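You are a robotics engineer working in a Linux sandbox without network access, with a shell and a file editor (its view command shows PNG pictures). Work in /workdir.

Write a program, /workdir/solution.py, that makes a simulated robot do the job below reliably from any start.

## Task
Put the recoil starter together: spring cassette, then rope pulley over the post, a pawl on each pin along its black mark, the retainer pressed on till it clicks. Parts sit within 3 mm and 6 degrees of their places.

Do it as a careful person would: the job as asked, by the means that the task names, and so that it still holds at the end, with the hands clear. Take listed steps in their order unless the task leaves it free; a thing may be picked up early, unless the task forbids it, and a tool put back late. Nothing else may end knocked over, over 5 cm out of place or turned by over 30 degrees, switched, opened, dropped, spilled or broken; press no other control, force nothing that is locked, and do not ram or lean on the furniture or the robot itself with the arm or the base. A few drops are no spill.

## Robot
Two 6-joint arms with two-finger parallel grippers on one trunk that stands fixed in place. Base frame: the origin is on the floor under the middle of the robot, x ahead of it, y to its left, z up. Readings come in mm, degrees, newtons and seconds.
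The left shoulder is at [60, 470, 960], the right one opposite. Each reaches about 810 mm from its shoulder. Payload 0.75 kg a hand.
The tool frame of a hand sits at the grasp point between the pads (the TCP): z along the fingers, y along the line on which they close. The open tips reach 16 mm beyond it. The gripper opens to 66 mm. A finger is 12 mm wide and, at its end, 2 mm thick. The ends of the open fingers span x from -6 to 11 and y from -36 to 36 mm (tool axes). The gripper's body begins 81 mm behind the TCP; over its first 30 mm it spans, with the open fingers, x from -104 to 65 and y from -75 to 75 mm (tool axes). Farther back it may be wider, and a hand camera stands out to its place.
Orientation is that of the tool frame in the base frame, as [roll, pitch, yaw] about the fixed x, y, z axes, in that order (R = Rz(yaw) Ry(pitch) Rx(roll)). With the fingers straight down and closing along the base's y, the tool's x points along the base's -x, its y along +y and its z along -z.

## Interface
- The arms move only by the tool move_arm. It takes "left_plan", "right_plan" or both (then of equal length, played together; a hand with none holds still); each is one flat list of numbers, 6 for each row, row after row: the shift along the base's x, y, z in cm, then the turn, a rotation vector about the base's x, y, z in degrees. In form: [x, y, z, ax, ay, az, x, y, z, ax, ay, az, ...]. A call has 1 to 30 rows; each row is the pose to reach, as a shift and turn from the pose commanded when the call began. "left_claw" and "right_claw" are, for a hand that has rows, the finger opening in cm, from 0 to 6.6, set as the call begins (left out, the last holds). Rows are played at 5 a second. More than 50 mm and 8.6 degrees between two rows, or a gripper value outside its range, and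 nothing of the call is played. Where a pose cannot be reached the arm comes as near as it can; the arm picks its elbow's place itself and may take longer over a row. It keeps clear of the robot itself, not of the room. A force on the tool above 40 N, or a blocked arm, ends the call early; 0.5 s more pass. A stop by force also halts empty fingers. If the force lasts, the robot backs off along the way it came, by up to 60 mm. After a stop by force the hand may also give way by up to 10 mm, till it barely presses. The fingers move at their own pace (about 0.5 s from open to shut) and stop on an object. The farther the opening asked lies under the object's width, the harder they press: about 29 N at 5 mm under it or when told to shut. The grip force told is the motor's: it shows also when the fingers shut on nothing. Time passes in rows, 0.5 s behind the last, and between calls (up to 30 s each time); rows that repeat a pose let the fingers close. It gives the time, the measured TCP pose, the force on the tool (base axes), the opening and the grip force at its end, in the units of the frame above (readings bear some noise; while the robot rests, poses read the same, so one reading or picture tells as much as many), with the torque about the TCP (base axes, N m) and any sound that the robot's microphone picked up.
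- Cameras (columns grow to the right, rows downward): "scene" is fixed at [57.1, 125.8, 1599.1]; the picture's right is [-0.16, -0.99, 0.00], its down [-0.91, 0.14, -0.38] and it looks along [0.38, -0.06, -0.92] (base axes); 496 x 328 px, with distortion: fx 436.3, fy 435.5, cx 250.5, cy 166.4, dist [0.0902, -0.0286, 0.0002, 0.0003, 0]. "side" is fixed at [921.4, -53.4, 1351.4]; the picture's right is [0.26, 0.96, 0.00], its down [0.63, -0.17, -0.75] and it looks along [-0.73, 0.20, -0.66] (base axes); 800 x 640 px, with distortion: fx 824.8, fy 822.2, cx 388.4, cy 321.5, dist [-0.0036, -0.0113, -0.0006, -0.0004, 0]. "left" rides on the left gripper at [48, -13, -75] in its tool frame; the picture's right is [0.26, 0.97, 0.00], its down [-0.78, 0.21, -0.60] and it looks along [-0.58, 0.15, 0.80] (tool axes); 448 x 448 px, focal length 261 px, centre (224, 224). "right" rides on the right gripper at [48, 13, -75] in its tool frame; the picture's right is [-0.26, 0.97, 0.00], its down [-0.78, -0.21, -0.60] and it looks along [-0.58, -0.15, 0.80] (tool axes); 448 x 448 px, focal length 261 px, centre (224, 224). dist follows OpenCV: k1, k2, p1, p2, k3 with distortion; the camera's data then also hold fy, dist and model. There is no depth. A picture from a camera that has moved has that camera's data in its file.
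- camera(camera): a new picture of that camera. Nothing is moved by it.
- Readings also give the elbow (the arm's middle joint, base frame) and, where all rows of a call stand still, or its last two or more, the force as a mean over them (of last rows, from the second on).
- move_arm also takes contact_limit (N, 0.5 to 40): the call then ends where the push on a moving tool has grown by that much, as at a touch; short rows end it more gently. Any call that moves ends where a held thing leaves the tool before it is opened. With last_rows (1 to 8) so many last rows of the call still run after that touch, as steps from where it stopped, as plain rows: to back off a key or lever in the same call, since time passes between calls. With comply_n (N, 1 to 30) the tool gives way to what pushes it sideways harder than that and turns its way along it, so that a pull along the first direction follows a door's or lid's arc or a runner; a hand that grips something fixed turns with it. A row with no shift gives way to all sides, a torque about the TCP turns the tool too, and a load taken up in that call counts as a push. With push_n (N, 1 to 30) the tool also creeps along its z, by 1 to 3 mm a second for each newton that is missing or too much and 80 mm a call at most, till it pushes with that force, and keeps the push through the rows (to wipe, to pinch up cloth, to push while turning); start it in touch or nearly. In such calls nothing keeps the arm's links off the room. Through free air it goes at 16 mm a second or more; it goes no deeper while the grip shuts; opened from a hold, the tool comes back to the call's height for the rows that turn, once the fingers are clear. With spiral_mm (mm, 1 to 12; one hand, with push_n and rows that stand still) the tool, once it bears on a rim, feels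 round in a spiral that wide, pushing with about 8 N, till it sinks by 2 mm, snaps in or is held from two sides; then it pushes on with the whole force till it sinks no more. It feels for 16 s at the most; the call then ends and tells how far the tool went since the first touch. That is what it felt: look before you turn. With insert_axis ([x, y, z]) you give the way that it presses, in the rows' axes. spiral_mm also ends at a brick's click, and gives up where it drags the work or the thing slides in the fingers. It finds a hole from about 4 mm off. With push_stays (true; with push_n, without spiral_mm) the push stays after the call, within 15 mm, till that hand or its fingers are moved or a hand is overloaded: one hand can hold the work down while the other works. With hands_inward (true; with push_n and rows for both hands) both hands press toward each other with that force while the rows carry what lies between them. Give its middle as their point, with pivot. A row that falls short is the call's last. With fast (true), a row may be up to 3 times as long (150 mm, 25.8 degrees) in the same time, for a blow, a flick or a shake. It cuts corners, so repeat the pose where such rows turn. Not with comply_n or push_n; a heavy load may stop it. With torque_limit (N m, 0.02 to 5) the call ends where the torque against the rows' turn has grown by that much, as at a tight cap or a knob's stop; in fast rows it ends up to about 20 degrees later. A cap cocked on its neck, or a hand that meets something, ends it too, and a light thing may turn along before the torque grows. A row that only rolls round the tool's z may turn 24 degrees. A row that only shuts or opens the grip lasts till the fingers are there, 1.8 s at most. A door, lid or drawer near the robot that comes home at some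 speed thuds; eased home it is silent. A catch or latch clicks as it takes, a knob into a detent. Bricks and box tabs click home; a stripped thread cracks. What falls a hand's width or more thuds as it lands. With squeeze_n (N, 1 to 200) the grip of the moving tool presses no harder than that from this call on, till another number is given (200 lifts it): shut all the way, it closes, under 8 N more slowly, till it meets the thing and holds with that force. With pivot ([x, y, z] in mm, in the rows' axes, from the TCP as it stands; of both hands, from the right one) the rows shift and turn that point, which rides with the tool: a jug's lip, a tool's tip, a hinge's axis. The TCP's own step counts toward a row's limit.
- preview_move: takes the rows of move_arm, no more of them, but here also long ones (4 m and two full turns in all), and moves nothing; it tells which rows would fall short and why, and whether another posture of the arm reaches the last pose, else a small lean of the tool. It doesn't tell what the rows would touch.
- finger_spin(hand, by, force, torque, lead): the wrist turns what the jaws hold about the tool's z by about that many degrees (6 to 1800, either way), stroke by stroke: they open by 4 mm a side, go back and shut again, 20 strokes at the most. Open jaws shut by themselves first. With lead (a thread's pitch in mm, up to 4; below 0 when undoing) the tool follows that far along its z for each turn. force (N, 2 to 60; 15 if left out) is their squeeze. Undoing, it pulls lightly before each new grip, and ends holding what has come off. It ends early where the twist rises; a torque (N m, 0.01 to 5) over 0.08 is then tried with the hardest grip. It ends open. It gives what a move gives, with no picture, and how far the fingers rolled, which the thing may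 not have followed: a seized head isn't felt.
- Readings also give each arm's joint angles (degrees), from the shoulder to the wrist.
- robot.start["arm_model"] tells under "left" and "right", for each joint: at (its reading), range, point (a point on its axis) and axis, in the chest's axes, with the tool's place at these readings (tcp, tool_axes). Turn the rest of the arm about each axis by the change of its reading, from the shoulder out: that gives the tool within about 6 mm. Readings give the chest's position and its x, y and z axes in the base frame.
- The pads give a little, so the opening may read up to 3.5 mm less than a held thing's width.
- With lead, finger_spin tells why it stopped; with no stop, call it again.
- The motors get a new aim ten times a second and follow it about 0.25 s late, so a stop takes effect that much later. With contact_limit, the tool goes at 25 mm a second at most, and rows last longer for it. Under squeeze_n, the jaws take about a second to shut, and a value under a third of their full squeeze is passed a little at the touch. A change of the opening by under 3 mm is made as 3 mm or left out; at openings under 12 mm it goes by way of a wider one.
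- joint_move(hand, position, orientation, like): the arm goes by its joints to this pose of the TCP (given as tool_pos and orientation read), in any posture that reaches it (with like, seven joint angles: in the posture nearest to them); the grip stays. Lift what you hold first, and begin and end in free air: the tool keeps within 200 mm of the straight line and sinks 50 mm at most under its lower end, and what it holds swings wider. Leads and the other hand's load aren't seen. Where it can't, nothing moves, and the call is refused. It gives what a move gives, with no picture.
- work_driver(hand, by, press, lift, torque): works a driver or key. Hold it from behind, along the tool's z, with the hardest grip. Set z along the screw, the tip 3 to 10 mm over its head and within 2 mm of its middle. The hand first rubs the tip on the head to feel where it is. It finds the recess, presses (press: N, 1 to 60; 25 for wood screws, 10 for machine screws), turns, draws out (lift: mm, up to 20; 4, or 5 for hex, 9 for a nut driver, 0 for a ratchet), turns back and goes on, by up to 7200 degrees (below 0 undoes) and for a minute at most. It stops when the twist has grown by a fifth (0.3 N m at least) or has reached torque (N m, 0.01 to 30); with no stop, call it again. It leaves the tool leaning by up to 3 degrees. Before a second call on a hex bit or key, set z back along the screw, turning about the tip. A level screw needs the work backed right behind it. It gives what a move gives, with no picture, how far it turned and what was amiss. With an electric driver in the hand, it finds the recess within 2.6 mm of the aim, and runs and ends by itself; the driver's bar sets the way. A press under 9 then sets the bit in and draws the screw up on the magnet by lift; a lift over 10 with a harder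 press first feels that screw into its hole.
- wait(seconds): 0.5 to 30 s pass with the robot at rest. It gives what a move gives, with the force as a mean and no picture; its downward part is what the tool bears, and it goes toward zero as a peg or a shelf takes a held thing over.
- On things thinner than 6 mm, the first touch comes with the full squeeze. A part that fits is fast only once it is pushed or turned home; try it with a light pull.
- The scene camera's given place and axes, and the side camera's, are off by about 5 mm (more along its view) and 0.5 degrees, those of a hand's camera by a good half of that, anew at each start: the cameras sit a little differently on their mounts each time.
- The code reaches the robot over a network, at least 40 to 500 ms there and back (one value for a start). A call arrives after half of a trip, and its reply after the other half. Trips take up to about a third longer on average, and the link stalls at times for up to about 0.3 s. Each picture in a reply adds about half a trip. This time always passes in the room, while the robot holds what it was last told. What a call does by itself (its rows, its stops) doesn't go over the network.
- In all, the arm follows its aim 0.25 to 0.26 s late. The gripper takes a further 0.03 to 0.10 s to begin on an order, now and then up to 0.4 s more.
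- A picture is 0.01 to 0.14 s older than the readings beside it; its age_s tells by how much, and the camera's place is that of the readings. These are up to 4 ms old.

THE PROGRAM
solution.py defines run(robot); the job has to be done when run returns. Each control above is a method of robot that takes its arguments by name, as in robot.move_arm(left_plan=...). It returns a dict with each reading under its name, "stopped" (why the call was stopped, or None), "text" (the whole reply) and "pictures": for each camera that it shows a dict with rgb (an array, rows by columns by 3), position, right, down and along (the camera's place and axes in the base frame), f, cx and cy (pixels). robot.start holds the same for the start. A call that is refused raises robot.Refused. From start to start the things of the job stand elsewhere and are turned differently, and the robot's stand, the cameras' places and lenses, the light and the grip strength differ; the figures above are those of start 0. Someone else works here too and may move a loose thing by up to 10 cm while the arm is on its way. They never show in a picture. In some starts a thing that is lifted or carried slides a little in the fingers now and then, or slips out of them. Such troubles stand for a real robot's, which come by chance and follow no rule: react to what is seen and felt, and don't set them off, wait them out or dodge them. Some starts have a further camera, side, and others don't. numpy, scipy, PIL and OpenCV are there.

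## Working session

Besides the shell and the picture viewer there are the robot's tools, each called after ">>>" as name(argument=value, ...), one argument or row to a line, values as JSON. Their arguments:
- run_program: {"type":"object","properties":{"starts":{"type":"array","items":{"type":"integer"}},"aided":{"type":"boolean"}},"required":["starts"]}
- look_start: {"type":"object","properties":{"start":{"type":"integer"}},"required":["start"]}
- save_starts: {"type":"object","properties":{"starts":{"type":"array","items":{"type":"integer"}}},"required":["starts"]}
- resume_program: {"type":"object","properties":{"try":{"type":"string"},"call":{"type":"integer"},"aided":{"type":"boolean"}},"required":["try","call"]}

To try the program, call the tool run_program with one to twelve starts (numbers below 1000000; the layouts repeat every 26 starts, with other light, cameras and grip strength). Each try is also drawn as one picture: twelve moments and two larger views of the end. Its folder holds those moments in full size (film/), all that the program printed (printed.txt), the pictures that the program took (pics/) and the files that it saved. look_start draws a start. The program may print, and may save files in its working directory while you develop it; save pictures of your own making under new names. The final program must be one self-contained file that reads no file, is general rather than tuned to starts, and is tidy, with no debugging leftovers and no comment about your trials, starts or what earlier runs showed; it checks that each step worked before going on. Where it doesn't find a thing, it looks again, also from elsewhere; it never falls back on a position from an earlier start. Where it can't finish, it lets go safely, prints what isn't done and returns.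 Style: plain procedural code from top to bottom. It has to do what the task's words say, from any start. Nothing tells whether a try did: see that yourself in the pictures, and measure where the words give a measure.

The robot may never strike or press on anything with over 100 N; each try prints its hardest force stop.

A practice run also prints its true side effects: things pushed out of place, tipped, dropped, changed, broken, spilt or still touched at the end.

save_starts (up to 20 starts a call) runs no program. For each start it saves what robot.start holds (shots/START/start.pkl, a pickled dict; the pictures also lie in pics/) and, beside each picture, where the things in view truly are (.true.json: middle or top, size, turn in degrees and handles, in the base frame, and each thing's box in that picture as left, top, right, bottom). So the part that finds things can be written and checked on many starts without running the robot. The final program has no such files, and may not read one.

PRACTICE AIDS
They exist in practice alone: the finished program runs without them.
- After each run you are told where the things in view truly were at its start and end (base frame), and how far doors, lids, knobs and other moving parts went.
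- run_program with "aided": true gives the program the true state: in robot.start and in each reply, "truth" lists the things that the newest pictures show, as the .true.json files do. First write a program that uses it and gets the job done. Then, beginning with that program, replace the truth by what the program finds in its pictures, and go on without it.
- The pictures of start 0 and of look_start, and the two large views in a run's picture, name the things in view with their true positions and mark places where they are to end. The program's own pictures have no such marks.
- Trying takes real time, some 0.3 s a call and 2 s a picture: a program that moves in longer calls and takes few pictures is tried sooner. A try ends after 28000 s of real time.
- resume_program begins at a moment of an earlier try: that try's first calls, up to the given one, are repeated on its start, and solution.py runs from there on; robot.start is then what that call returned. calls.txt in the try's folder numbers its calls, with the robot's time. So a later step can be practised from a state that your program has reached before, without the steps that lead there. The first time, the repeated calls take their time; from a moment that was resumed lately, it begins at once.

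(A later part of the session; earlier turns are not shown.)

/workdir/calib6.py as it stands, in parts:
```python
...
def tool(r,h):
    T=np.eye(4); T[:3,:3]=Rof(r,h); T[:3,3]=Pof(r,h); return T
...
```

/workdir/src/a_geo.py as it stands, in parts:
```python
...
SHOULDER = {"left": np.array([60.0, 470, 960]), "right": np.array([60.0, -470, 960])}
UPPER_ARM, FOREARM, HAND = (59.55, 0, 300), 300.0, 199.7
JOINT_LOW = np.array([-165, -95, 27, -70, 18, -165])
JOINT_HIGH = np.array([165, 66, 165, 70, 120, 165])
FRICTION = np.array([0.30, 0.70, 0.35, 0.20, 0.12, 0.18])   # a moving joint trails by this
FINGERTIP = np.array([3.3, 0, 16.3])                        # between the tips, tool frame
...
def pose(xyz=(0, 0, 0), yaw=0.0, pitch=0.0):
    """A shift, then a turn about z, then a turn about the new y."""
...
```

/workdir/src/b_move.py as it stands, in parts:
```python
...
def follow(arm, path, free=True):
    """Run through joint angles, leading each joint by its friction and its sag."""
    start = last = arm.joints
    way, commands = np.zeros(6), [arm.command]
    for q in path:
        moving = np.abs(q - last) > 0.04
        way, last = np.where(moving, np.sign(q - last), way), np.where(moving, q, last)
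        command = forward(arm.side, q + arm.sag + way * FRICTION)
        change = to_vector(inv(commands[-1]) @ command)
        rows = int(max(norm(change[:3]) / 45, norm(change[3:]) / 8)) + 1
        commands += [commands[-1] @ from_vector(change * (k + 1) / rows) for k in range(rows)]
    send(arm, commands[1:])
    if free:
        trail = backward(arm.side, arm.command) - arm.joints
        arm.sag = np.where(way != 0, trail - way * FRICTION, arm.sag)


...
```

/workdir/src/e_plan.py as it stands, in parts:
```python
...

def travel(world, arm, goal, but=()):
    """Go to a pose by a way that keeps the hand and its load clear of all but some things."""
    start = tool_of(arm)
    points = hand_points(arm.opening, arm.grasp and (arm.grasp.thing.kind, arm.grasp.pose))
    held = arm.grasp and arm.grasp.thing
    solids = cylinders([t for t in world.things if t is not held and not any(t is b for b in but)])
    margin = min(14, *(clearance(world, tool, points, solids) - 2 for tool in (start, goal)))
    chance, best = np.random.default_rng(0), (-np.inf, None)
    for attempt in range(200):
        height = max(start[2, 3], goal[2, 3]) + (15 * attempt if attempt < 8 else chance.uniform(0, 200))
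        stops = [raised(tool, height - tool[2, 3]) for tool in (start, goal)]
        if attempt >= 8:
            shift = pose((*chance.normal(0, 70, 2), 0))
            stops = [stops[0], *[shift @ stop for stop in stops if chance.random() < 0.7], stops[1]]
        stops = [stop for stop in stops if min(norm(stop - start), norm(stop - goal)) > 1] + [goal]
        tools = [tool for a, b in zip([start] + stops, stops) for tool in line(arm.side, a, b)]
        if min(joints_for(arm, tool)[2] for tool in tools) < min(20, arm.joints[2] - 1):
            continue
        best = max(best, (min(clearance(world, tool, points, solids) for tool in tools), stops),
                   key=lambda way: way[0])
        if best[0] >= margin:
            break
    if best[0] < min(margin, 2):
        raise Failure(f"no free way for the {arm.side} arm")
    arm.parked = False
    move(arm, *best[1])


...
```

```bash
cd /workdir/src && cat x_exp1.py x_exp3.py; cat ../summary.txt 2>/dev/null || cat summary.txt
```

```text
import pickle,time
np.set_printoptions(precision=2,suppress=True,linewidth=200)
LOG=[]
def note(*a): print(*[np.round(x,2) if isinstance(x,(float,np.floating,np.ndarray)) else x for x in a])
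NM={'starter housing':'housing','spring cassette':'cassette','rope pulley':'pulley','starter pawl':'pawl','retainer':'retainer'}
def truepose(t):
    n=NM[t['name']]; c=np.array(t['centre'],float); c[2]=t['foot_top_z'][0]; T=pose(c,t['yaw'])
    if n=='housing': T=T@pose([0,-10.5,0])
    if n=='pawl': T=T@pose([0,-7.5,0],90)
    return n,T
def truth(robot):
    L=robot.camera(camera='scene')['truth']+robot.camera(camera='side')['truth']
    return list({(t['name'],tuple(t['centre'])):t for t in L}.values())
def sight_housing(world,arm,picture):
    c=[truepose(t)[1] for t in truth(arm.robot) if t['name']=='starter housing']
    g=c[0] if c and apart(c[0],world.housing.pose)>25 else world.housing.pose
    fits=[refit(picture,'housing',raised(g,dz),20,(20,20,20,4,4,10)) for dz in ((0,) if arm.views else (0,-8,8))]
    T,q=max(fits,key=lambda f:f[1]); note('housing q',q)
    return T if q>.7 else None
GRIP={'cassette':(0,1.0,55.0,66),'pulley':(0,14.3,53.2,66),'pawl':(7.7,1.0,27.75,46),'retainer':(0,3.9,21.9,42)}
def grip_pose(kind,spin,tilt):
    x,z=GRIP[kind][:2]
    return pose((x,0,z+5*abs(np.sin(np.radians(tilt)))),spin,180-tilt)@pose(-FINGERTIP)
def snap(name,arm,**fits):
    p=hand_picture(arm); LOG.append((name,arm.side,SimpleNamespace(**{k:v for k,v in vars(p).items() if k!='channels'}),tool_of(arm),arm.opening)); return p
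def say(tag,arm,goal,point):
    r=arm.reply; h=arm.side; a=arm.joints[0]; m=miss(arm,arm.joints,goal,point); R=pose(yaw=-a)[:3,:3]
    note(f'{tag:10s}','t',r['time'],'err(rad,lat,z)',-R@m[:3],'rot',-R@m[3:],'F',R@r[h+'_force'],'lead',backward(h,arm.command)-arm.joints-arm.sag,'w',arm.opening)
def run(robot):
  try: run2(robot)
  finally: pickle.dump(LOG,open('log.pkl','wb'))
def run2(robot):
    world=SimpleNamespace(arms=[new_arm(robot,s) for s in SHOULDER],things=[],clutter=np.zeros((0,4)))
    for arm in world.arms:
        arm.mount,q=find_mount(arm); arm.first_mount=arm.mount; note('mount',q,arm.mount[:3,3])
    world.clutter=np.array([(*t['centre'][:2],{'fuel bottle':38,'funnel':48,'hose clips carton':72}[t['name']],t['foot_top_z'][1]) for t in robot.start['truth'] if t['name'] in('fuel bottle','funnel','hose clips carton')])
    for arm in world.arms: park(world,arm)
    T=truth(robot)
    world.things=[SimpleNamespace(kind=n,pose=P) for n,P in [truepose(t) for t in T if t['name'] in NM]]
    world.housing=[t for t in world.things if t.kind=='housing'][0]
    arm=min(world.arms,key=lambda a:norm(SHOULDER[a.side][:2]-world.housing.pose[:2,3]))
    use(world,arm)
    H=world.housing; pins=[0,1]; placed=[]
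    for kind in ('cassette','pulley','pawl','pawl','retainer'):
        cand=[t for t in world.things if t.kind==kind and not any(t is p for p in placed)]
        th=min(cand,key=lambda t:norm(SHOULDER[arm.side][:2]-t.pose[:2,3]))
        tr=[truepose(t)[1] for t in truth(robot) if NM.get(t['name'])==kind]; th.pose=min(tr,key=lambda P:apart(P,th.pose)); th.pose[2,3]=arm.table
        travel(world,arm,viewpoint(world,arm,th.pose[:2,3],None,45,85))
        p=snap('see_'+kind,arm); P,q=refit(p,kind,th.pose,20,yaws=range(-12,13,6) if kind in('pawl','pulley') else None); note('seen',kind,q,to_vector(inv(th.pose)@P)); th.pose=level(P); th.pose[2,3]=arm.table
        if kind=='pawl': seats=[(k,pul.pose@PINS[k]) for k in pins]
        else: seats=[(0,H.pose@pose((0,0,{'cassette':4,'pulley':14,'retainer':46}[kind]),y)) for y in range(0,360,20)]
        pts=hand_points(GRIP[kind][3]); sol=cylinders([t for t in world.things if t is not th]); sol2=cylinders([t for t in world.things if t is not th and t is not H and not any(t is p for p in placed)]); opts=[]
        for spin in ((90,-90) if kind=='pawl' else range(0,360,20)):
            for tilt in range(-20,40,5):
                G=grip_pose(kind,spin,tilt); c=cost(world,arm,th.pose@G,pts,sol)
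                if c<np.inf:
                    for k,S in seats: opts.append((c+strain(arm,S@G),k,S,G,spin,tilt))
        opts=[o for o in opts if o[0]<np.inf]
        if not opts: note('no plan',kind); continue
        c,k,S,G,spin,tilt=min(opts,key=lambda o:o[0]); note('plan',kind,c,spin,tilt)
        set_opening(arm,GRIP[kind][3])
        goal=th.pose@G
        travel(world,arm,raised(goal,55)); p=snap('over_'+kind,arm); P,q=refit(p,kind,th.pose,6,yaws=(0,)); note('seen',kind,q,to_vector(inv(th.pose)@P))
        if q>.6: th.pose=level(P); th.pose[2,3]=arm.table
        goal=th.pose@G
        move(arm,raised(goal,16),step=12); say('above',arm,goal,FINGERTIP); settle(arm,raised(goal,16),across=1.2,upright=3); say('settled',arm,goal,FINGERTIP)
        move(arm,goal,step=6); say('down',arm,goal,FINGERTIP); settle(arm,goal,across=1.5,upright=1.2,rounds=4); say('settled',arm,goal,FINGERTIP)
        held=inv(tool_of(arm))@th.pose
        set_opening(arm,0); set_opening(arm,0); say('shut',arm,goal,FINGERTIP); note(arm.reply[arm.side+'_gripper_force'])
        move(arm,raised(tool_of(arm),15),step=10); say('lift',arm,goal,FINGERTIP)
        p=snap('held_'+kind,arm); P,q=refit(p,kind,tool_of(arm)@held,5,(3,3,2,3,3,6),yaws=(0,)); note('held',q,to_vector(inv(tool_of(arm)@held)@P))
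        held=inv(tool_of(arm))@P; arm.grasp=SimpleNamespace(thing=th,pose=held)
        entry={'cassette':51,'pulley':41,'pawl':9,'retainer':9}[kind]
        goal=S@inv(held); hover=max(entry+12,arm.table+70-S[2,3])
        look=pose((*(-35*heading(yaw_of(goal)+180)),hover+10))@goal
        travel(world,arm,look)
        def measure(tag):
            nonlocal held,S,goal
            p=snap(tag+'_'+kind,arm); P,q=fit(p,kind,tool_of(arm)@held,(2,2,1,2,2,4)); note(' held',q,to_vector(inv(tool_of(arm)@held)@P))
            if q>.5: held=inv(tool_of(arm))@P
            tg=pul if kind=='pawl' else H
            occ=[(kind,P)]+([('post',H.pose)]+[(t.kind,t.pose) for t in placed if t.kind=='pawl'] if kind=='pawl' else [(t.kind,t.pose) for t in placed])
            P,q=refit(behind(p,*occ),tg.kind,tg.pose,8,(8,8,1,.5,.5,5),yaws=(-6,-3,0,3,6) if kind=='pawl' else (0,)); note(' target',q,to_vector(inv(tg.pose)@P))
            if q>.5: S=level(P)@inv(tg.pose)@S; tg.pose=level(P)
            goal=S@inv(held)
        measure('look')
        move(arm,raised(goal,hover),raised(goal,entry+8),step=12); pt=held[:3,3]; say('hover',arm,goal,pt); measure('hover'); pt=held[:3,3]
        for z in (entry+5,entry+2.5):
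            move(arm,raised(goal,z),step=3); say('down',arm,goal,pt)
            for i in range(8):
                if settle(arm,raised(goal,z),pt,across=.4,upright=1.3,rounds=1): break
                say(' fine',arm,goal,pt)
        measure('entry'); pt=held[:3,3]; say('entry',arm,goal,pt)
        for z in list(np.arange(entry,-6.1,-3 if entry<10 else -6)):
            follow(arm,[joints_for(arm,raised(goal,z+1.5)),joints_for(arm,raised(goal,z))],free=z>entry-1); say(f'z {z}',arm,goal,pt)
        snap('in_'+kind,arm)
        if kind=='retainer':
            send(arm,[arm.command]*20,push_n=20,insert_axis=[0,0,-1]); say('push',arm,goal,pt); print(arm.reply['text']); snap('pushed',arm)
            arm.command=forward(arm.side,arm.joints+arm.sag); send(arm,[arm.command]*2)
        set_opening(arm,min(66,GRIP[kind][2]+14)); say('open',arm,goal,pt); arm.grasp=None
        move(arm,raised(tool_of(arm),hover),step=12)
        th.pose=S; placed.append(th)
        if kind=='pulley': pul=th
        if kind=='pawl': pins.remove(k)
        move(arm,look); p=snap('after_'+kind,arm); P,q=refit(behind(p,('post',H.pose)),kind,S,5,(5,5,3,3,3,8),yaws=(-8,-4,0,4,8) if kind in('pawl','pulley') else None); note('after',q,to_vector(inv(S)@P))
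        if kind=='pulley' and q>.6: th.pose=level(P)
        for t in truth(robot):
            if NM.get(t['name']) in(kind,'housing'): print('   truth',t['name'],t['centre'],t['yaw'],t['tilt'],t['foot_top_z'])
import pickle
def note(*a): print(*a)
def run(robot):
    world=SimpleNamespace(arms=[new_arm(robot,s) for s in SHOULDER],things=[],clutter=np.zeros((0,4)))
    for arm in world.arms: park(world,arm)
    out={}; T={}
    def snap(name,c):
        r=robot.camera(camera=c); out[name]=r['pictures'][c]
        for t in r['truth']: T[(t['name'],tuple(t['centre']))]=t
    snap('scene','scene'); 
    if 'side' in robot.start['pictures']: snap('side','side')
    for arm in world.arms:
        s=np.sign(SHOULDER[arm.side][1])
        travel(world,arm,pose((340,s*150,950),-s*35,180)); snap(arm.side,arm.side); out[arm.side+'_tool']=tool_of(arm); park(world,arm)
    pickle.dump((out,list(T.values())),open('survey.pkl','wb'))
0 ['scene', 'right', 'left', 'side'] L [423.4, 299.4, 1035.3] [179.6, -1.0, 179.9] R [335.7, -108.0, 1021.0] [-179.0, -0.8, -179.7] chest [-0.0, -0.0, 960.0] scene [  57.1  125.8 1599.1] (328, 496, 3) 436
     starter housing [396.0, 106.0, 729.0] [128.0, 159.0, 55.0] -44.0 [702.0, 757.0]
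     spring cassette [209.0, 95.0, 707.0] [56.0, 53.0, 10.0] 83.0 [702.0, 712.0]
     rope pulley [334.0, -50.0, 718.0] [78.0, 78.0, 32.0] -137.0 [702.0, 734.0]
     starter pawl [357.0, 202.0, 706.0] [12.0, 27.0, 9.0] 88.0 [702.0, 711.0]
     starter pawl [516.0, 18.0, 706.0] [12.0, 27.0, 9.0] -47.0 [702.0, 711.0]
     retainer [391.0, 256.0, 709.0] [42.0, 40.0, 14.0] 139.0 [702.0, 716.0]
    other: [('fuel bottle cap', [389.0, 389.0], 896.0), ('fuel bottle', [389.0, 389.0], 892.0), ('funnel', [502.0, 304.0], 802.0), ('hose clips carton', [580.0, 148.0], 772.0), ('parts scale tare button', [558.0, 494.0], 0), ('measuring jug', [742.0, 361.0], 847.0)]
1 ['scene', 'right', 'left', 'side'] L [393.1, 140.9, 971.2] [179.1, -0.9, 179.8] R [381.0, -169.0, 960.6] [-179.1, -0.9, -179.8] chest [-0.0, 0.1, 960.3] scene [ 104.6 -199.3 1587.4] (328, 496, 3) 430
     starter housing [491.0, -20.0, 729.0] [128.0, 159.0, 55.0] -82.0 [702.0, 757.0]
     spring cassette [531.0, 141.0, 707.0] [56.0, 53.0, 10.0] 132.0 [702.0, 712.0]
     rope pulley [427.0, 139.0, 718.0] [78.0, 78.0, 32.0] 180.0 [702.0, 734.0]
     starter pawl [506.0, -179.0, 706.0] [12.0, 27.0, 9.0] 163.0 [702.0, 711.0]
     starter pawl [326.0, -109.0, 706.0] [12.0, 27.0, 9.0] -139.0 [702.0, 711.0]
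     retainer [427.0, -149.0, 709.0] [42.0, 40.0, 14.0] 8.0 [702.0, 716.0]
    other: [('fuel bottle cap', [700.0, 150.0], 896.0), ('fuel bottle', [700.0, 150.0], 892.0), ('hose clips carton', [665.0, -155.0], 772.0), ('funnel', [720.0, 10.0], 802.0)]
2 ['scene', 'right', 'left', 'side'] L [369.3, 195.0, 978.4] [179.1, -1.0, 179.9] R [449.8, -722.8, 927.9] [178.9, -1.6, 179.7] chest [0.1, -0.0, 959.8] scene [ 387.  -465.6 1830. ] (328, 496, 3) 438
     starter housing [426.0, 84.0, 729.0] [128.0, 159.0, 55.0] 118.0 [702.0, 757.0]
     spring cassette [486.0, 290.0, 707.0] [56.0, 53.0, 10.0] 56.0 [702.0, 712.0]
     rope pulley [569.0, 209.0, 718.0] [78.0, 78.0, 32.0] 179.0 [702.0, 734.0]
     starter pawl [584.0, 36.0, 706.0] [12.0, 27.0, 9.0] 159.0 [702.0, 711.0]
     starter pawl [506.0, -35.0, 706.0] [12.0, 27.0, 9.0] -57.0 [702.0, 711.0]
     retainer [520.0, -108.0, 709.0] [42.0, 40.0, 14.0] 59.0 [702.0, 716.0]
    other: [('fuel bottle cap', [530.0, 389.0], 896.0), ('fuel bottle', [530.0, 389.0], 892.0), ('funnel', [643.0, 304.0], 802.0), ('hose clips carton', [721.0, 148.0], 772.0)]
3 ['scene', 'right', 'left', 'side'] L [328.1, 132.0, 986.7] [178.9, -0.7, 179.9] R [357.5, -216.7, 1045.6] [-179.2, -0.7, -179.8] chest [0.0, 0.1, 959.9] scene [ 134.6 -122.1 1650.9] (328, 496, 3) 438
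     starter housing [398.0, -92.0, 729.0] [128.0, 159.0, 55.0] -175.0 [702.0, 757.0]
     spring cassette [462.0, 54.0, 707.0] [56.0, 53.0, 10.0] -126.0 [702.0, 712.0]
     rope pulley [258.0, 35.0, 718.0] [78.0, 78.0, 32.0] -117.0 [702.0, 734.0]
     starter pawl [407.0, 137.0, 706.0] [12.0, 27.0, 9.0] 22.0 [702.0, 711.0]
     starter pawl [377.0, 78.0, 706.0] [12.0, 27.0, 9.0] -24.0 [702.0, 711.0]
     retainer [434.0, -233.0, 709.0] [42.0, 40.0, 14.0] 90.0 [702.0, 716.0]
    other: [('fuel bottle cap', [600.0, 150.0], 896.0), ('fuel bottle', [600.0, 150.0], 892.0), ('hose clips carton', [565.0, -155.0], 772.0), ('funnel', [620.0, 10.0], 802.0)]
4 ['scene', 'right', 'left', 'side'] L [343.0, 82.3, 1015.5] [178.8, -0.8, 179.7] R [373.4, -263.5, 1033.0] [-179.3, -1.0, -179.9] chest [-0.1, -0.1, 960.1] scene [ 404.   -11.6 1642.3] (328, 496, 3) 378
     starter housing [439.0, -97.0, 729.0] [128.0, 159.0, 55.0] -91.0 [702.0, 757.0]
     spring cassette [532.0, 53.0, 707.0] [56.0, 53.0, 10.0] 2.0 [702.0, 712.0]
     rope pulley [367.0, 78.0, 718.0] [78.0, 78.0, 32.0] -40.0 [702.0, 734.0]
     starter pawl [320.0, -189.0, 706.0] [12.0, 27.0, 9.0] 157.0 [702.0, 711.0]
     starter pawl [300.0, -88.0, 706.0] [12.0, 27.0, 9.0] 152.0 [702.0, 711.0]
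     retainer [391.0, -244.0, 709.0] [42.0, 40.0, 14.0] 112.0 [702.0, 716.0]
    other: [('fuel bottle cap', [650.0, 100.0], 896.0), ('hose clips carton', [615.0, -205.0], 772.0), ('fuel bottle', [650.0, 100.0], 892.0), ('funnel', [670.0, -40.0], 802.0)]
5 ['scene', 'right', 'left', 'side'] L [354.6, 220.1, 998.2] [179.4, -0.9, 179.9] R [447.4, -726.6, 921.6] [178.9, -1.6, 179.9] chest [-0.0, -0.0, 960.0] scene [ 778.7   -6.1 1811.1] (328, 496, 3) 438
     starter housing [526.0, 116.0, 729.0] [128.0, 159.0, 55.0] -45.0 [702.0, 757.0]
     spring cassette [420.0, 298.0, 707.0] [56.0, 53.0, 10.0] 142.0 [702.0, 712.0]
     rope pulley [344.0, 173.0, 718.0] [78.0, 78.0, 32.0] 14.0 [702.0, 734.0]
     starter pawl [558.0, -26.0, 706.0] [12.0, 27.0, 9.0] -112.0 [702.0, 711.0]
     starter pawl [555.0, -90.0, 706.0] [12.0, 27.0, 9.0] 68.0 [702.0, 711.0]
     retainer [410.0, 57.0, 709.0] [42.0, 40.0, 14.0] 114.0 [702.0, 716.0]
    other: [('fuel bottle cap', [530.0, 389.0], 896.0), ('fuel bottle', [530.0, 389.0], 892.0), ('funnel', [643.0, 304.0], 802.0)]
6 ['scene', 'right', 'left', 'side'] L [402.4, 108.8, 956.6] [179.1, -0.9, 179.8] R [373.1, -186.3, 1019.4] [-179.2, -1.0, -179.8] chest [-0.0, -0.1, 959.9] scene [ 557.6 -120.4 1595.8] (328, 496, 3) 358
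     starter housing [443.0, -69.0, 729.0] [128.0, 159.0, 55.0] -101.0 [702.0, 757.0]
     spring cassette [474.0, 106.0, 707.0] [56.0, 53.0, 10.0] 168.0 [702.0, 712.0]
     rope pulley [372.0, 96.0, 718.0] [78.0, 78.0, 32.0] -157.0 [702.0, 734.0]
     starter pawl [571.0, 73.0, 706.0] [12.0, 27.0, 9.0] 45.0 [702.0, 711.0]
     starter pawl [444.0, -179.0, 706.0] [12.0, 27.0, 9.0] 160.0 [702.0, 711.0]
     retainer [574.0, -63.0, 709.0] [42.0, 40.0, 14.0] 73.0 [702.0, 716.0]
    other: [('fuel bottle cap', [650.0, 100.0], 896.0), ('fuel bottle', [650.0, 100.0], 892.0), ('hose clips carton', [615.0, -205.0], 772.0), ('funnel', [670.0, -40.0], 802.0)]
7 ['scene', 'right', 'left', 'side'] L [363.9, 205.2, 1004.2] [179.1, -0.9, 179.8] R [323.3, -141.8, 1004.5] [-179.0, -0.9, -179.8] chest [-0.0, -0.1, 959.9] scene [ 698.2   77.2 1613.2] (328, 496, 3) 371
     starter housing [505.0, -8.0, 729.0] [128.0, 159.0, 55.0] 44.0 [702.0, 757.0]
< truncated lines 182-199 >
...0] [78.0, 78.0, 32.0] -19.0 [702.0, 734.0]
     starter pawl [370.0, 95.0, 706.0] [12.0, 27.0, 9.0] -168.0 [702.0, 711.0]
     starter pawl [563.0, -19.0, 706.0] [12.0, 27.0, 9.0] -112.0 [702.0, 711.0]
     retainer [336.0, 358.0, 709.0] [42.0, 40.0, 14.0] 96.0 [702.0, 716.0]
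    other: [('fuel bottle cap', [495.0, 424.0], 896.0), ('fuel bottle', [495.0, 424.0], 892.0), ('funnel', [608.0, 339.0], 802.0)]
10 ['scene', 'right', 'left', 'side'] L [449.5, 228.3, 937.7] [179.4, -1.1, 179.8] R [331.9, -119.0, 1036.1] [-179.0, -0.8, -179.7] chest [-0.2, 0.1, 960.0] scene [  13.5  -27.7 1604.8] (328, 496, 3) 428
     starter housing [298.0, -79.0, 729.0] [128.0, 159.0, 55.0] -142.0 [702.0, 757.0]
     spring cassette [437.0, 88.0, 707.0] [56.0, 53.0, 10.0] 24.0 [702.0, 712.0]
     rope pulley [299.0, 122.0, 718.0] [78.0, 78.0, 32.0] -94.0 [702.0, 734.0]
     starter pawl [525.0, 122.0, 706.0] [12.0, 27.0, 9.0] 49.0 [702.0, 711.0]
     starter pawl [443.0, 17.0, 706.0] [12.0, 27.0, 9.0] 31.0 [702.0, 711.0]
     retainer [441.0, -186.0, 709.0] [42.0, 40.0, 14.0] 103.0 [702.0, 716.0]
    other: [('fuel bottle cap', [600.0, 150.0], 896.0), ('fuel bottle', [600.0, 150.0], 892.0), ('funnel', [620.0, 10.0], 802.0), ('hose clips carton', [565.0, -155.0], 772.0), ('index card', [800.0, 350.0], 705.0)]
11 ['scene', 'right', 'left', 'side'] L [376.2, 180.6, 982.5] [179.3, -0.9, 179.8] R [403.2, -101.0, 949.4] [-179.0, -0.9, -179.7] chest [-0.1, 0.0, 960.1] scene [ 114.1 -100.3 1587.7] (328, 496, 3) 438
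     starter housing [331.0, 30.0, 729.0] [128.0, 159.0, 55.0] 48.0 [702.0, 757.0]
     spring cassette [342.0, 250.0, 707.0] [56.0, 53.0, 10.0] -158.0 [702.0, 712.0]
     rope pulley [395.0, 157.0, 718.0] [78.0, 78.0, 32.0] 46.0 [702.0, 734.0]
     starter pawl [454.0, -43.0, 706.0] [12.0, 27.0, 9.0] 164.0 [702.0, 711.0]
     starter pawl [411.0, -99.0, 706.0] [12.0, 27.0, 9.0] -21.0 [702.0, 711.0]
     retainer [507.0, 65.0, 709.0] [42.0, 40.0, 14.0] 29.0 [702.0, 716.0]
    other: [('fuel bottle cap', [389.0, 389.0], 896.0), ('fuel bottle', [389.0, 389.0], 892.0), ('funnel', [502.0, 304.0], 802.0), ('hose clips carton', [580.0, 148.0], 772.0)]
12 ['scene', 'right', 'left', 'side'] L [384.2, 162.3, 971.5] [179.1, -0.9, 179.8] R [367.3, -197.0, 942.6] [-179.3, -0.8, -179.6] chest [-0.0, -0.1, 959.9] scene [ 780.1 -177.5 1889.6] (328, 496, 3) 438
     starter housing [499.0, -124.0, 729.0] [128.0, 159.0, 55.0] 38.0 [702.0, 757.0]
     spring cassette [435.0, 223.0, 707.0] [56.0, 53.0, 10.0] 137.0 [702.0, 712.0]
     rope pulley [377.0, 97.0, 718.0] [78.0, 78.0, 32.0] 124.0 [702.0, 734.0]
     starter pawl [552.0, 131.0, 706.0] [12.0, 27.0, 9.0] 101.0 [702.0, 711.0]
     starter pawl [528.0, 76.0, 706.0] [12.0, 27.0, 9.0] 129.0 [702.0, 711.0]
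     retainer [572.0, -29.0, 709.0] [42.0, 40.0, 14.0] 37.0 [702.0, 716.0]
    other: [('fuel bottle cap', [530.0, 318.0], 896.0), ('fuel bottle', [530.0, 318.0], 892.0), ('funnel', [643.0, 234.0], 802.0), ('hose clips carton', [721.0, 78.0], 772.0)]
13 ['scene', 'right', 'left', 'side'] L [451.0, 364.1, 1026.0] [179.6, -1.1, 179.9] R [351.1, -3.7, 984.8] [-178.8, -0.8, -179.4] chest [-0.1, 0.2, 960.0] scene [ 700.   -23.2 1937.4] (328, 496, 3) 438
     starter housing [455.0, 187.0, 729.0] [128.0, 159.0, 55.0] -45.0 [702.0, 757.0]
     spring cassette [432.0, 359.0, 707.0] [56.0, 53.0, 10.0] 103.0 [702.0, 712.0]
     rope pulley [343.0, 278.0, 718.0] [78.0, 78.0, 32.0] 123.0 [702.0, 734.0]
     starter pawl [547.0, 146.0, 706.0] [12.0, 27.0, 9.0] 43.0 [702.0, 711.0]
     starter pawl [457.0, -58.0, 706.0] [12.0, 27.0, 9.0] 129.0 [702.0, 711.0]
     retainer [452.0, 20.0, 709.0] [42.0, 40.0, 14.0] -52.0 [702.0, 716.0]
    other: [('fuel bottle cap', [459.0, 460.0], 896.0), ('fuel bottle', [459.0, 460.0], 892.0), ('funnel', [573.0, 375.0], 802.0), ('hose clips carton', [650.0, 219.0], 772.0), ('parts scale tare button', [628.0, 565.0], 0), ('measuring jug', [813.0, 432.0], 847.0)]
14 ['scene', 'right', 'left', 'side'] L [428.3, 218.4, 971.8] [179.3, -1.0, 179.8] R [399.0, -117.8, 948.9] [-179.1, -0.9, -179.7] chest [0.2, 0.0, 960.1] scene [ 181.9   10.6 1644.6] (328, 496, 3) 380
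     starter housing [402.0, -50.0, 729.0] [128.0, 159.0, 55.0] 32.0 [702.0, 757.0]
     spring cassette [437.0, 129.0, 707.0] [56.0, 53.0, 10.0] -6.0 [702.0, 712.0]
     rope pulley [309.0, 160.0, 718.0] [78.0, 78.0, 32.0] -51.0 [702.0, 734.0]
     starter pawl [559.0, -58.0, 706.0] [12.0, 27.0, 9.0] 132.0 [702.0, 711.0]
     starter pawl [513.0, 53.0, 706.0] [12.0, 27.0, 9.0] -77.0 [702.0, 711.0]
     retainer [466.0, -193.0, 709.0] [42.0, 40.0, 14.0] 112.0 [702.0, 716.0]
    other: [('fuel bottle cap', [460.0, 318.0], 896.0), ('fuel bottle', [460.0, 318.0], 892.0), ('funnel', [573.0, 233.0], 802.0), ('hose clips carton', [651.0, 78.0], 772.0), ('measuring jug', [813.0, 290.0], 847.0)]
15 ['scene', 'right', 'left', 'side'] L [381.3, 170.5, 964.6] [179.1, -0.9, 179.8] R [385.9, -156.6, 964.8] [-179.1, -0.9, -179.7] chest [0.0, 0.1, 959.9] scene [  60.1   59.2 1609.2] (328, 496, 3) 338
     starter housing [403.0, -40.0, 729.0] [128.0, 159.0, 55.0] -90.0 [702.0, 757.0]
     spring cassette [468.0, 128.0, 707.0] [56.0, 53.0, 10.0] -77.0 [702.0, 712.0]
     rope pulley [269.0, 71.0, 718.0] [78.0, 78.0, 32.0] 91.0 [702.0, 734.0]
     starter pawl [409.0, -144.0, 706.0] [12.0, 27.0, 9.0] -41.0 [702.0, 711.0]
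     starter pawl [529.0, 47.0, 706.0] [12.0, 27.0, 9.0] -173.0 [702.0, 711.0]
     retainer [261.0, -68.0, 709.0] [42.0, 40.0, 14.0] 137.0 [702.0, 716.0]
    other: [('fuel bottle cap', [600.0, 150.0], 896.0), ('hose clips carton', [565.0, -155.0], 772.0), ('fuel bottle', [600.0, 150.0], 892.0), ('funnel', [620.0, 10.0], 802.0)]
16 ['scene', 'right', 'left', 'side'] L [479.4, 317.6, 967.9] [179.6, -1.1, -180.0] R [340.3, -89.8, 972.2] [-179.0, -0.7, -179.6] chest [-0.1, 0.1, 959.8] scene [ 627.7   44.3 1573. ] (328, 496, 3) 387
     starter housing [444.0, 117.0, 729.0] [128.0, 159.0, 55.0] -46.0 [702.0, 757.0]
     spring cassette [232.0, 141.0, 707.0] [56.0, 53.0, 10.0] -94.0 [702.0, 712.0]
     rope pulley [380.0, -25.0, 718.0] [78.0, 78.0, 32.0] -58.0 [702.0, 734.0]
     starter pawl [346.0, 245.0, 706.0] [12.0, 27.0, 9.0] 161.0 [702.0, 711.0]
     starter pawl [500.0, 17.0, 706.0] [12.0, 27.0, 9.0] 107.0 [702.0, 711.0]
     retainer [565.0, 62.0, 709.0] [42.0, 40.0, 14.0] -123.0 [702.0, 716.0]
    other: [('fuel bottle cap', [459.0, 389.0], 896.0), ('fuel bottle', [459.0, 389.0], 892.0), ('funnel', [573.0, 304.0], 802.0), ('hose clips carton', [650.0, 149.0], 772.0), ('parts scale tare button', [628.0, 495.0], 0), ('measuring jug', [813.0, 361.0], 847.0), ('parts scale', [650.0, 594.0], 720.0), ('index card', [459.0, 672.0], 705.0)]
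17 ['scene', 'right', 'left', 'side'] L [373.6, 185.4, 990.7] [179.4, -0.9, 179.7] R [332.1, -118.9, 1043.6] [-179.0, -0.8, -179.8] chest [-0.1, -0.1, 960.1] scene [ 532.2  -52.3 1653.1] (328, 496, 3) 370
     starter housing [499.0, 3.0, 729.0] [128.0, 159.0, 55.0] -132.0 [702.0, 757.0]
     spring cassette [336.0, 215.0, 707.0] [56.0, 53.0, 10.0] 85.0 [702.0, 712.0]
     rope pulley [389.0, 119.0, 718.0] [78.0, 78.0, 32.0] -45.0 [702.0, 734.0]
     starter pawl [382.0, -100.0, 706.0] [12.0, 27.0, 9.0] 41.0 [702.0, 711.0]
     starter pawl [501.0, -136.0, 706.0] [12.0, 27.0, 9.0] -175.0 [702.0, 711.0]
     retainer [621.0, -62.0, 709.0] [42.0, 40.0, 14.0] -146.0 [702.0, 716.0]
    other: [('fuel bottle cap', [460.0, 318.0], 896.0), ('fuel bottle', [460.0, 318.0], 892.0), ('funnel', [573.0, 233.0], 802.0), ('hose clips carton', [651.0, 78.0], 772.0), ('parts scale tare button', [629.0, 424.0], 0)]
18 ['scene', 'right', 'left', 'side'] L [353.8, 327.5, 962.9] [179.5, -0.9, 179.9] R [402.7, -103.3, 951.0] [-179.1, -0.9, -179.7] chest [-0.0, -0.1, 959.9] scene [ 132.9   -5.5 1621.4] (328, 496, 3) 341
     starter housing [490.0, 80.0, 729.0] [128.0, 159.0, 55.0] -45.0 [702.0, 757.0]
     spring cassette [388.0, 253.0, 707.0] [56.0, 53.0, 10.0] -135.0 [702.0, 712.0]
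     rope pulley [331.0, 172.0, 718.0] [78.0, 78.0, 32.0] -24.0 [702.0, 734.0]
     starter pawl [481.0, -142.0, 706.0] [12.0, 27.0, 9.0] -95.0 [702.0, 711.0]
     starter pawl [267.0, 55.0, 706.0] [12.0, 27.0, 9.0] -104.0 [702.0, 711.0]
     retainer [365.0, 16.0, 709.0] [42.0, 40.0, 14.0] -17.0 [702.0, 716.0]
    other: [('fuel bottle cap', [495.0, 354.0], 896.0), ('fuel bottle', [495.0, 354.0], 892.0), ('funnel', [608.0, 269.0], 802.0), ('hose clips carton', [686.0, 113.0], 772.0), ('parts scale tare button', [664.0, 459.0], 0), ('index card', [495.0, 636.0], 705.0)]
19 ['scene', 'right', 'left', 'side'] L [338.4, 306.8, 996.8] [179.4, -1.0, 179.9] R [285.3, -25.6, 911.7] [-178.8, -0.8, -179.6] chest [-0.1, 0.1, 960.1] scene [ 165.5  300.2 1683.9] (328, 496, 3) 369
     starter housing [435.0, 108.0, 729.0] [128.0, 159.0, 55.0] -59.0 [702.0, 757.0]
     spring cassette [591.0, 54.0, 707.0] [56.0, 53.0, 10.0] -47.0 [702.0, 712.0]
     rope pulley [270.0, 317.0, 718.0] [78.0, 78.0, 32.0] -132.0 [702.0, 734.0]
     starter pawl [378.0, -15.0, 706.0] [12.0, 27.0, 9.0] 22.0 [702.0, 711.0]
     starter pawl [419.0, -76.0, 706.0] [12.0, 27.0, 9.0] -125.0 [702.0, 711.0]
     retainer [579.0, -29.0, 709.0] [42.0, 40.0, 14.0] -44.0 [702.0, 716.0]
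    other: [('fuel bottle cap', [459.0, 389.0], 896.0), ('fuel bottle', [459.0, 389.0], 892.0), ('funnel', [573.0, 304.0], 802.0), ('hose clips carton', [650.0, 149.0], 772.0), ('parts scale tare button', [628.0, 495.0], 0)]
20 ['scene', 'right', 'left', 'side'] L [400.8, 220.7, 936.9] [179.2, -1.1, 179.8] R [281.8, -57.9, 950.5] [-178.9, -0.6, -179.7] chest [0.0, -0.2, 959.9] scene [ -13.6   30.5 1591.2] (328, 496, 3) 364
     starter housing [444.0, 28.0, 729.0] [128.0, 159.0, 55.0] 20.0 [702.0, 757.0]
     spring cassette [342.0, 284.0, 707.0] [56.0, 53.0, 10.0] 145.0 [702.0, 712.0]
     rope pulley [285.0, 136.0, 718.0] [78.0, 78.0, 32.0] 43.0 [702.0, 734.0]
     starter pawl [390.0, 213.0, 706.0] [12.0, 27.0, 9.0] 150.0 [702.0, 711.0]
     starter pawl [266.0, 0.0, 706.0] [12.0, 27.0, 9.0] -36.0 [702.0, 711.0]
     retainer [411.0, -137.0, 709.0] [42.0, 40.0, 14.0] -145.0 [702.0, 716.0]
    other: [('fuel bottle cap', [424.0, 354.0], 896.0), ('fuel bottle', [424.0, 354.0], 892.0), ('funnel', [537.0, 269.0], 802.0), ('hose clips carton', [615.0, 113.0], 772.0), ('parts scale tare button', [593.0, 459.0], 0), ('measuring jug', [778.0, 325.0], 847.0)]
21 ['scene', 'right', 'left', 'side'] L [366.6, 199.2, 934.3] [179.3, -0.8, 179.9] R [393.2, -137.6, 960.0] [-179.1, -0.8, -179.7] chest [-0.0, -0.0, 959.9] scene [ 130.5  -12.7 1563.4] (328, 496, 3) 438
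     starter housing [502.0, 143.0, 729.0] [128.0, 159.0, 55.0] -44.0 [702.0, 757.0]
     spring cassette [339.0, 145.0, 707.0] [56.0, 53.0, 10.0] 70.0 [702.0, 712.0]
     rope pulley [453.0, -25.0, 718.0] [78.0, 78.0, 32.0] 61.0 [702.0, 734.0]
     starter pawl [556.0, 19.0, 706.0] [12.0, 27.0, 9.0] 141.0 [702.0, 711.0]
     starter pawl [550.0, 58.0, 706.0] [12.0, 27.0, 9.0] 119.0 [702.0, 711.0]
     retainer [404.0, 284.0, 709.0] [42.0, 40.0, 14.0] 173.0 [702.0, 716.0]
    other: [('fuel bottle cap', [495.0, 424.0], 896.0), ('fuel bottle', [495.0, 424.0], 892.0), ('funnel', [608.0, 339.0], 802.0), ('hose clips carton', [686.0, 184.0], 772.0)]
22 ['scene', 'right', 'left', 'side'] L [417.6, 328.6, 1029.3] [179.5, -1.1, 179.9] R [395.8, -129.1, 938.3] [-179.1, -0.9, -179.7] chest [-0.1, -0.1, 959.9] scene [ 607.8  181.9 1580.6] (328, 496, 3) 438
     starter housing [429.0, 52.0, 729.0] [128.0, 159.0, 55.0] -49.0 [702.0, 757.0]
     spring cassette [316.0, 272.0, 707.0] [56.0, 53.0, 10.0] 40.0 [702.0, 712.0]
     rope pulley [353.0, 162.0, 718.0] [78.0, 78.0, 32.0] -59.0 [702.0, 734.0]
     starter pawl [329.0, -12.0, 706.0] [12.0, 27.0, 9.0] 38.0 [702.0, 711.0]
     starter pawl [560.0, 22.0, 706.0] [12.0, 27.0, 9.0] 61.0 [702.0, 711.0]
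     retainer [434.0, -127.0, 709.0] [42.0, 40.0, 14.0] 166.0 [702.0, 716.0]
    other: [('fuel bottle cap', [424.0, 354.0], 896.0), ('fuel bottle', [424.0, 354.0], 892.0), ('funnel', [537.0, 269.0], 802.0), ('parts scale tare button', [593.0, 459.0], 0), ('hose clips carton', [615.0, 113.0], 772.0), ('parts scale', [615.0, 559.0], 720.0), ('measuring jug', [778.0, 325.0], 847.0), ('index card', [424.0, 636.0], 705.0)]
23 ['scene', 'right', 'left', 'side'] L [372.1, 245.2, 1039.9] [179.2, -1.0, 179.9] R [325.1, -137.1, 1002.0] [-179.1, -0.9, -179.7] chest [0.1, 0.0, 960.0] scene [ 431.     5.6 1639.4] (328, 496, 3) 353
     starter housing [455.0, 45.0, 729.0] [128.0, 159.0, 55.0] -45.0 [702.0, 757.0]
     spring cassette [421.0, 215.0, 707.0] [56.0, 53.0, 10.0] -107.0 [702.0, 712.0]
     rope pulley [260.0, 97.0, 718.0] [78.0, 78.0, 32.0] 33.0 [702.0, 734.0]
     starter pawl [489.0, 169.0, 706.0] [12.0, 27.0, 9.0] -86.0 [702.0, 711.0]
     starter pawl [547.0, -11.0, 706.0] [12.0, 27.0, 9.0] -22.0 [702.0, 711.0]
     retainer [414.0, -125.0, 709.0] [42.0, 40.0, 14.0] 94.0 [702.0, 716.0]
    other: [('fuel bottle cap', [460.0, 318.0], 896.0), ('fuel bottle', [460.0, 318.0], 892.0), ('funnel', [573.0, 233.0], 802.0), ('hose clips carton', [651.0, 78.0], 772.0), ('parts scale tare button', [629.0, 424.0], 0)]
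24 ['scene', 'right', 'left', 'side'] L [353.9, 265.5, 1031.2] [179.3, -0.9, 179.8] R [283.2, -51.8, 1037.8] [-178.9, -0.7, -179.6] chest [-0.1, 0.0, 960.0] scene [ 419.2  -71.3 1654.5] (328, 496, 3) 374
     starter housing [457.0, 80.0, 729.0] [128.0, 159.0, 55.0] -36.0 [702.0, 757.0]
     spring cassette [428.0, 257.0, 707.0] [56.0, 53.0, 10.0] 64.0 [702.0, 712.0]
     rope pulley [327.0, 192.0, 718.0] [78.0, 78.0, 32.0] -88.0 [702.0, 734.0]
     starter pawl [396.0, -64.0, 706.0] [12.0, 27.0, 9.0] -171.0 [702.0, 711.0]
     starter pawl [429.0, -110.0, 706.0] [12.0, 27.0, 9.0] 79.0 [702.0, 711.0]
     retainer [582.0, -28.0, 709.0] [42.0, 40.0, 14.0] -61.0 [702.0, 716.0]
    other: [('fuel bottle cap', [495.0, 354.0], 896.0), ('fuel bottle', [495.0, 354.0], 892.0), ('funnel', [608.0, 269.0], 802.0)]
25 ['scene', 'right', 'left', 'side'] L [359.8, 212.4, 1031.3] [179.3, -0.9, 179.8] R [402.2, -107.5, 955.2] [-179.0, -1.0, -179.7] chest [0.1, 0.0, 960.2] scene [ 140.7  219.6 1649. ] (328, 496, 3) 438
     starter housing [406.0, -3.0, 729.0] [128.0, 159.0, 55.0] -47.0 [702.0, 757.0]
     spring cassette [453.0, -153.0, 707.0] [56.0, 53.0, 10.0] -144.0 [702.0, 712.0]
     rope pulley [281.0, 129.0, 718.0] [78.0, 78.0, 32.0] -76.0 [702.0, 734.0]
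     starter pawl [594.0, -111.0, 706.0] [12.0, 27.0, 9.0] -1.0 [702.0, 711.0]
     starter pawl [257.0, 29.0, 706.0] [12.0, 27.0, 9.0] 87.0 [702.0, 711.0]
     retainer [572.0, -54.0, 709.0] [42.0, 40.0, 14.0] -58.0 [702.0, 716.0]
    other: [('fuel bottle cap', [495.0, 283.0], 896.0), ('fuel bottle', [495.0, 283.0], 892.0), ('funnel', [608.0, 198.0], 802.0), ('hose clips carton', [686.0, 43.0], 772.0)]
```

```bash
cd /workdir && cat lib_dev.py mont.py vlog.py t_mount.py plan_dev.py col_dev.py; ls runs runs/010_start26 shots/0 shots/0/pics; cat t_mask.py
```

```text
import pickle, json, glob, numpy as np
def load(s):
    d=pickle.load(open(f'/workdir/shots/{s}/start.pkl','rb'))
    T={}
    for f in sorted(glob.glob(f'/workdir/shots/{s}/pics/*.true.json')):
        for t in json.load(open(f))['things']:
            key=(t['name'],tuple(t['centre']))
            T[key]=t
    return d,list(T.values())
import sys,cv2,numpy as np
def mont(ims,out,cols=3,scale=1,labels=None):
    ims=[cv2.resize(i,None,fx=scale,fy=scale,interpolation=cv2.INTER_CUBIC) if scale!=1 else i.copy() for i in ims]
    h=max(i.shape[0] for i in ims); w=max(i.shape[1] for i in ims)
    rows=(len(ims)+cols-1)//cols
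    M=np.zeros((h*rows,w*cols,3),np.uint8)
    for k,i in enumerate(ims):
        if labels: cv2.putText(i,str(labels[k]),(4,16),0,0.5,(0,255,0),1)
        M[k//cols*h:k//cols*h+i.shape[0],k%cols*w:k%cols*w+i.shape[1]]=i
    cv2.imwrite(out,M)
if __name__=='__main__':
    out,cols,scale=sys.argv[1],int(sys.argv[2]),float(sys.argv[3])
    mont([cv2.imread(f) for f in sys.argv[4:]],out,cols,scale,[f.split('/')[-1] for f in sys.argv[4:]])
import sys,pickle,cv2,numpy as np
from mont import mont
L=pickle.load(open(f'runs/{sys.argv[1]}/log.pkl','rb'))
ims=[];lab=[]
for e in L:
    if any(e[0].startswith(k) for k in sys.argv[3:]):
        im=e[2].rgb[:,:,::-1].copy(); c,_=cv2.findContours(e[2].hidden,cv2.RETR_LIST,cv2.CHAIN_APPROX_NONE); cv2.drawContours(im,c,-1,(0,255,0),1); ims.append(im); lab.append(e[0])
mont(ims,'pics/m.png',int(sys.argv[2]),1,lab)
import solution as s, numpy as np, time, cv2, pickle
from lib_dev import load
from mont import mont
np.set_printoptions(precision=2,suppress=True,linewidth=200)
def draw(p,kind,T,z=2,gam=.6):
    im=cv2.resize((255*(p.rgb[:,:,::-1]/255)**gam).astype(np.uint8),None,fx=z,fy=z,interpolation=cv2.INTER_CUBIC)
    for u in s.edges_in_view(p,kind,T)[1]: cv2.circle(im,tuple(np.round(((u+.5)*z-.5)*16).astype(int)),14,(0,255,0),-1,cv2.LINE_AA,4)
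    return im
if __name__=='__main__':
  ims=[];Q=[]
  for k in range(26):
    d,T=load(k)
    class R:
        start=d
        def camera(self,camera): return d
    for h in ('left','right'):
        a=s.new_arm(R(),h); p=s.prepare(d['pictures'][h]); tool=s.forward(h,a.joints)
        fits=[s.fit(p,h,tool@s.pose((x,y,0)),(4,4,4,.3,.3,.3),(10,6,4,2,1.5)) for x in (0,-6,6) for y in (0,-5,5)]
        F,q=max(fits,key=lambda f:f[1]); Q.append(q)
        if q<.8: ims.append(draw(p,h,F)[220:760,60:840]); print(k,h,q,s.to_vector(s.inv(tool)@F))
  print(np.array(Q))
  mont(ims[:6],'pics/m.png',2)
import numpy as np,cv2
from lib_dev import load
from vis_dev import cam_of,inv,tf
from mont import mont
from calib1 import truepose,NM
def project(p,X):
    x=X[...,:2]/np.maximum(X[...,2:],1)
    if 'dist' in p:
        k=p['dist']; r=(x**2).sum(-1,keepdims=True); x=x*(1+k[0]*r+k[1]*r*r)
    return x*[p['f'],p.get('fy',p['f'])]+[p['cx']-.5,p['cy']-.5]
if __name__=='__main__':
    ims=[]
    for s in range(0,26,2):
        d,T=load(s); p=d['pictures']['scene']
        for t in T:
            if t['name'] in NM:
                n,P=truepose(t); g=np.arange(-70,70,1.5); X=np.stack(np.broadcast_arrays(P[0,3]-g[:,None],P[1,3]-g[None],712),-1)
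                U=project(p,tf(inv(cam_of(p)),X)).astype(np.float32); ims.append((n,s,cv2.remap(p['rgb'],U[...,0],U[...,1],cv2.INTER_CUBIC)[:,:,::-1]))
    out=[]
    for n in ('housing','cassette','pulley','retainer','pawl'):
        L=[i[2] for i in ims if i[0]==n]; L+= [L[0]*0]*(-len(L)%13); out+=L
    mont(out,'pics/m.png',13,1.2)
    print({k:v for k,v in p.items() if k!='rgb'})
import numpy as np,cv2
from lib_dev import load
from vis_dev import cam_of,inv,tf
from plan_dev import project
from calib1 import truepose,NM
im=np.full((900,1200,3),255,np.uint8)
def px(u,v): return (int(300+u*700),int(250-v*500))
cv2.line(im,px(-1,0),px(2,0),(0,0,0)); cv2.line(im,px(0,-2),px(0,1),(0,0,0))
for k in np.arange(-1.4,1.4,.2): cv2.putText(im,f'{k:.1f}',px(k,0),0,.4,(0,0,0)); cv2.putText(im,f'{k:.1f}',px(0,k),0,.4,(0,0,0))
COL={'housing':(0,0,255),'cassette':(255,0,0),'pulley':(0,160,0),'retainer':(0,200,220),'pawl':(0,120,255),'hose clips carton':(40,70,110),'funnel':(255,0,255),'fuel bottle':(120,0,120)}
for s in range(26):
    d,T=load(s)
    for c in ('scene','side'):
        p=d['pictures'][c]; W=inv(cam_of(p))
        def patch(x,y,z,r,st=1):
            g=np.arange(-r,r+.1,st); X=np.stack(np.broadcast_arrays(x-g[:,None],y-g[None],z),-1); U=project(p,tf(W,X)).astype(np.float32)
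            return cv2.remap(p['rgb'],U[...,0],U[...,1],cv2.INTER_LINEAR).reshape(-1,3)+4.
        t0=[t for t in T if t['name']=='starter housing'][0]['centre']
        med=np.median(patch(t0[0],t0[1],702,170,4),0)
        for t in T:
            n=NM.get(t['name'],t['name'])
            if n not in COL: continue
            x,y,z=t['centre']
            P=patch(x,y,{'pawl':709,'hose clips carton':772,'funnel':720,'fuel bottle':800}.get(n,z),{'pawl':12,'retainer':14,'cassette':17,'pulley':27}.get(n,30))/med
            uv=np.c_[np.log(P[:,0]/P[:,1]),np.log(P[:,2]/P[:,1])]
            if n=='pawl': uv=uv[np.argsort(uv[:,1]-uv[:,0])[:120]]
            u,v=np.median(uv,0); cv2.circle(im,px(u,v),3,COL[n],-1 if c=='scene' else 1)
cv2.imwrite('pics/m.png',im)
runs:
003_start0
004_start10
005_start10
006_start10
007_start11
008_start9
009_start9
010_start26
010_start27
010_start28
010_start29
010_start30
010_start31
010_start32
010_start33
010_start34
010_start35
010_start36
010_start37

runs/010_start26:
calls.txt
film
film.png
pics
printed.txt
solution.py
survey.pkl

shots/0:
pics
start.pkl

shots/0/pics:
000_left.json
000_left.png
000_left.true.json
000_right.json
000_right.png
000_right.true.json
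000_scene.json
000_scene.png
000_scene.true.json
000_side.json
000_side.png
000_side.true.json
import solution as s, numpy as np, time, cv2, pickle
from types import SimpleNamespace as NS
from itertools import product
from mont import mont
from t_mount import draw
L=pickle.load(open('runs/008_start9/log.pkl','rb'))
def full(p):
    r,g,b=cv2.split((p.rgb.astype(np.float32)/255)**2.2); p.channels=[(r+g+b)/3,r-(g+b)/2,r-b]; p.hidden=p.hidden*0; return p
op=[e for e in L if e[4]>65]; print([e[0] for e in op])
p=full(NS(**{**vars(op[0][2]),'rgb':np.max([e[2].rgb for e in op[:4]],0)})); tool=op[0][3]
t=time.time();F,q=max([s.fit(p,'left',tool@s.pose(d),(4,4,4,.3,.3,.3),(10,6,4,2,1.5)) for d in product((0,-5,5),repeat=3)],key=lambda f:f[1]); D=s.inv(tool)@F; print(q,s.to_vector(D),time.time()-t)
FINGER=np.array([(-1.9,0,16.4),(8.4,0,16.4),(8.4,2,16.4),(-23,5.6,-50),(29,11,-50),(29,30,-50),(-23,30,-50)])
ims=[]
for e in L:
    if e[0] in('over_cassette','entry_cassette','entry_pulley','entry_pawl','entry_retainer','over_retainer'):
        p=full(e[2])
        for way in (1,-1): s.hide_hull(p.hidden,s.project(p,e[3]@D,(FINGER+(0,e[4]/2,0))*(1,way,1)))
        im=(255*(p.rgb[:,:,::-1]/255)**.7).astype(np.uint8).copy(); c,_=cv2.findContours(p.hidden,cv2.RETR_LIST,cv2.CHAIN_APPROX_NONE); cv2.drawContours(im,c,-1,(0,255,0),1); ims.append(im)
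mont(ims,'pics/m.png',3,1.3)
```

View /workdir/start0/pics/000_side.png

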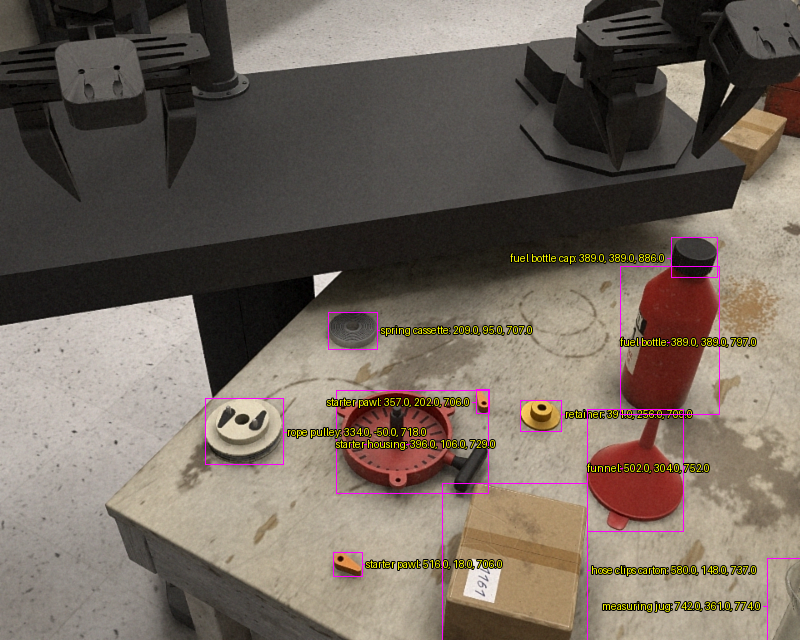

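```bash
cd /workdir/src && python - <<'EOF'
import re
s=open('e_plan.py').read()
s=s.replace('''def travel(world, arm, goal, but=()):''','''def within_reach(arm, tool):
    """The pose, drawn toward the shoulder if it lies too far out."""
    wrist = tool[:3, 3] - HAND * tool[:3, 2] - SHOULDER[arm.side]
    room = np.sqrt(max(WRIST_REACH ** 2 - wrist[2] ** 2, 0))
    return pose((*wrist[:2] * min(0, room / norm(wrist[:2]) - 1), 0)) @ tool


def travel(world, arm, goal, but=()):''')
s=s.replace('''        stops = [stop for stop in stops if min(''','''        stops = [within_reach(arm, stop) for stop in stops]
        stops = [stop for stop in stops if min(''')
open('e_plan.py','w').write(s)
s=open('a_geo.py').read()
s=s.replace('JOINT_LOW =','WRIST_REACH = 598.0\nJOINT_LOW =')
s=s.replace('0.35, 0.20, 0.12, 0.18]','0.35, 0.05, 0.00, 0.10]')
open('a_geo.py','w').write(s)
s=open('b_move.py').read()
s=s.replace('''        arm.sag = np.where(way != 0, trail - way * FRICTION, arm.sag)''','''        arm.sag += (way != 0) * (trail - way * FRICTION - arm.sag) * (1, 1, 1, 0.4, 0.4, 0.4)''')
open('b_move.py','w').write(s)
EOF
cat a_geo.py b_move.py c_see.py e_plan.py x_exp3.py > ../solution.py
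```

```text
(no output)
```

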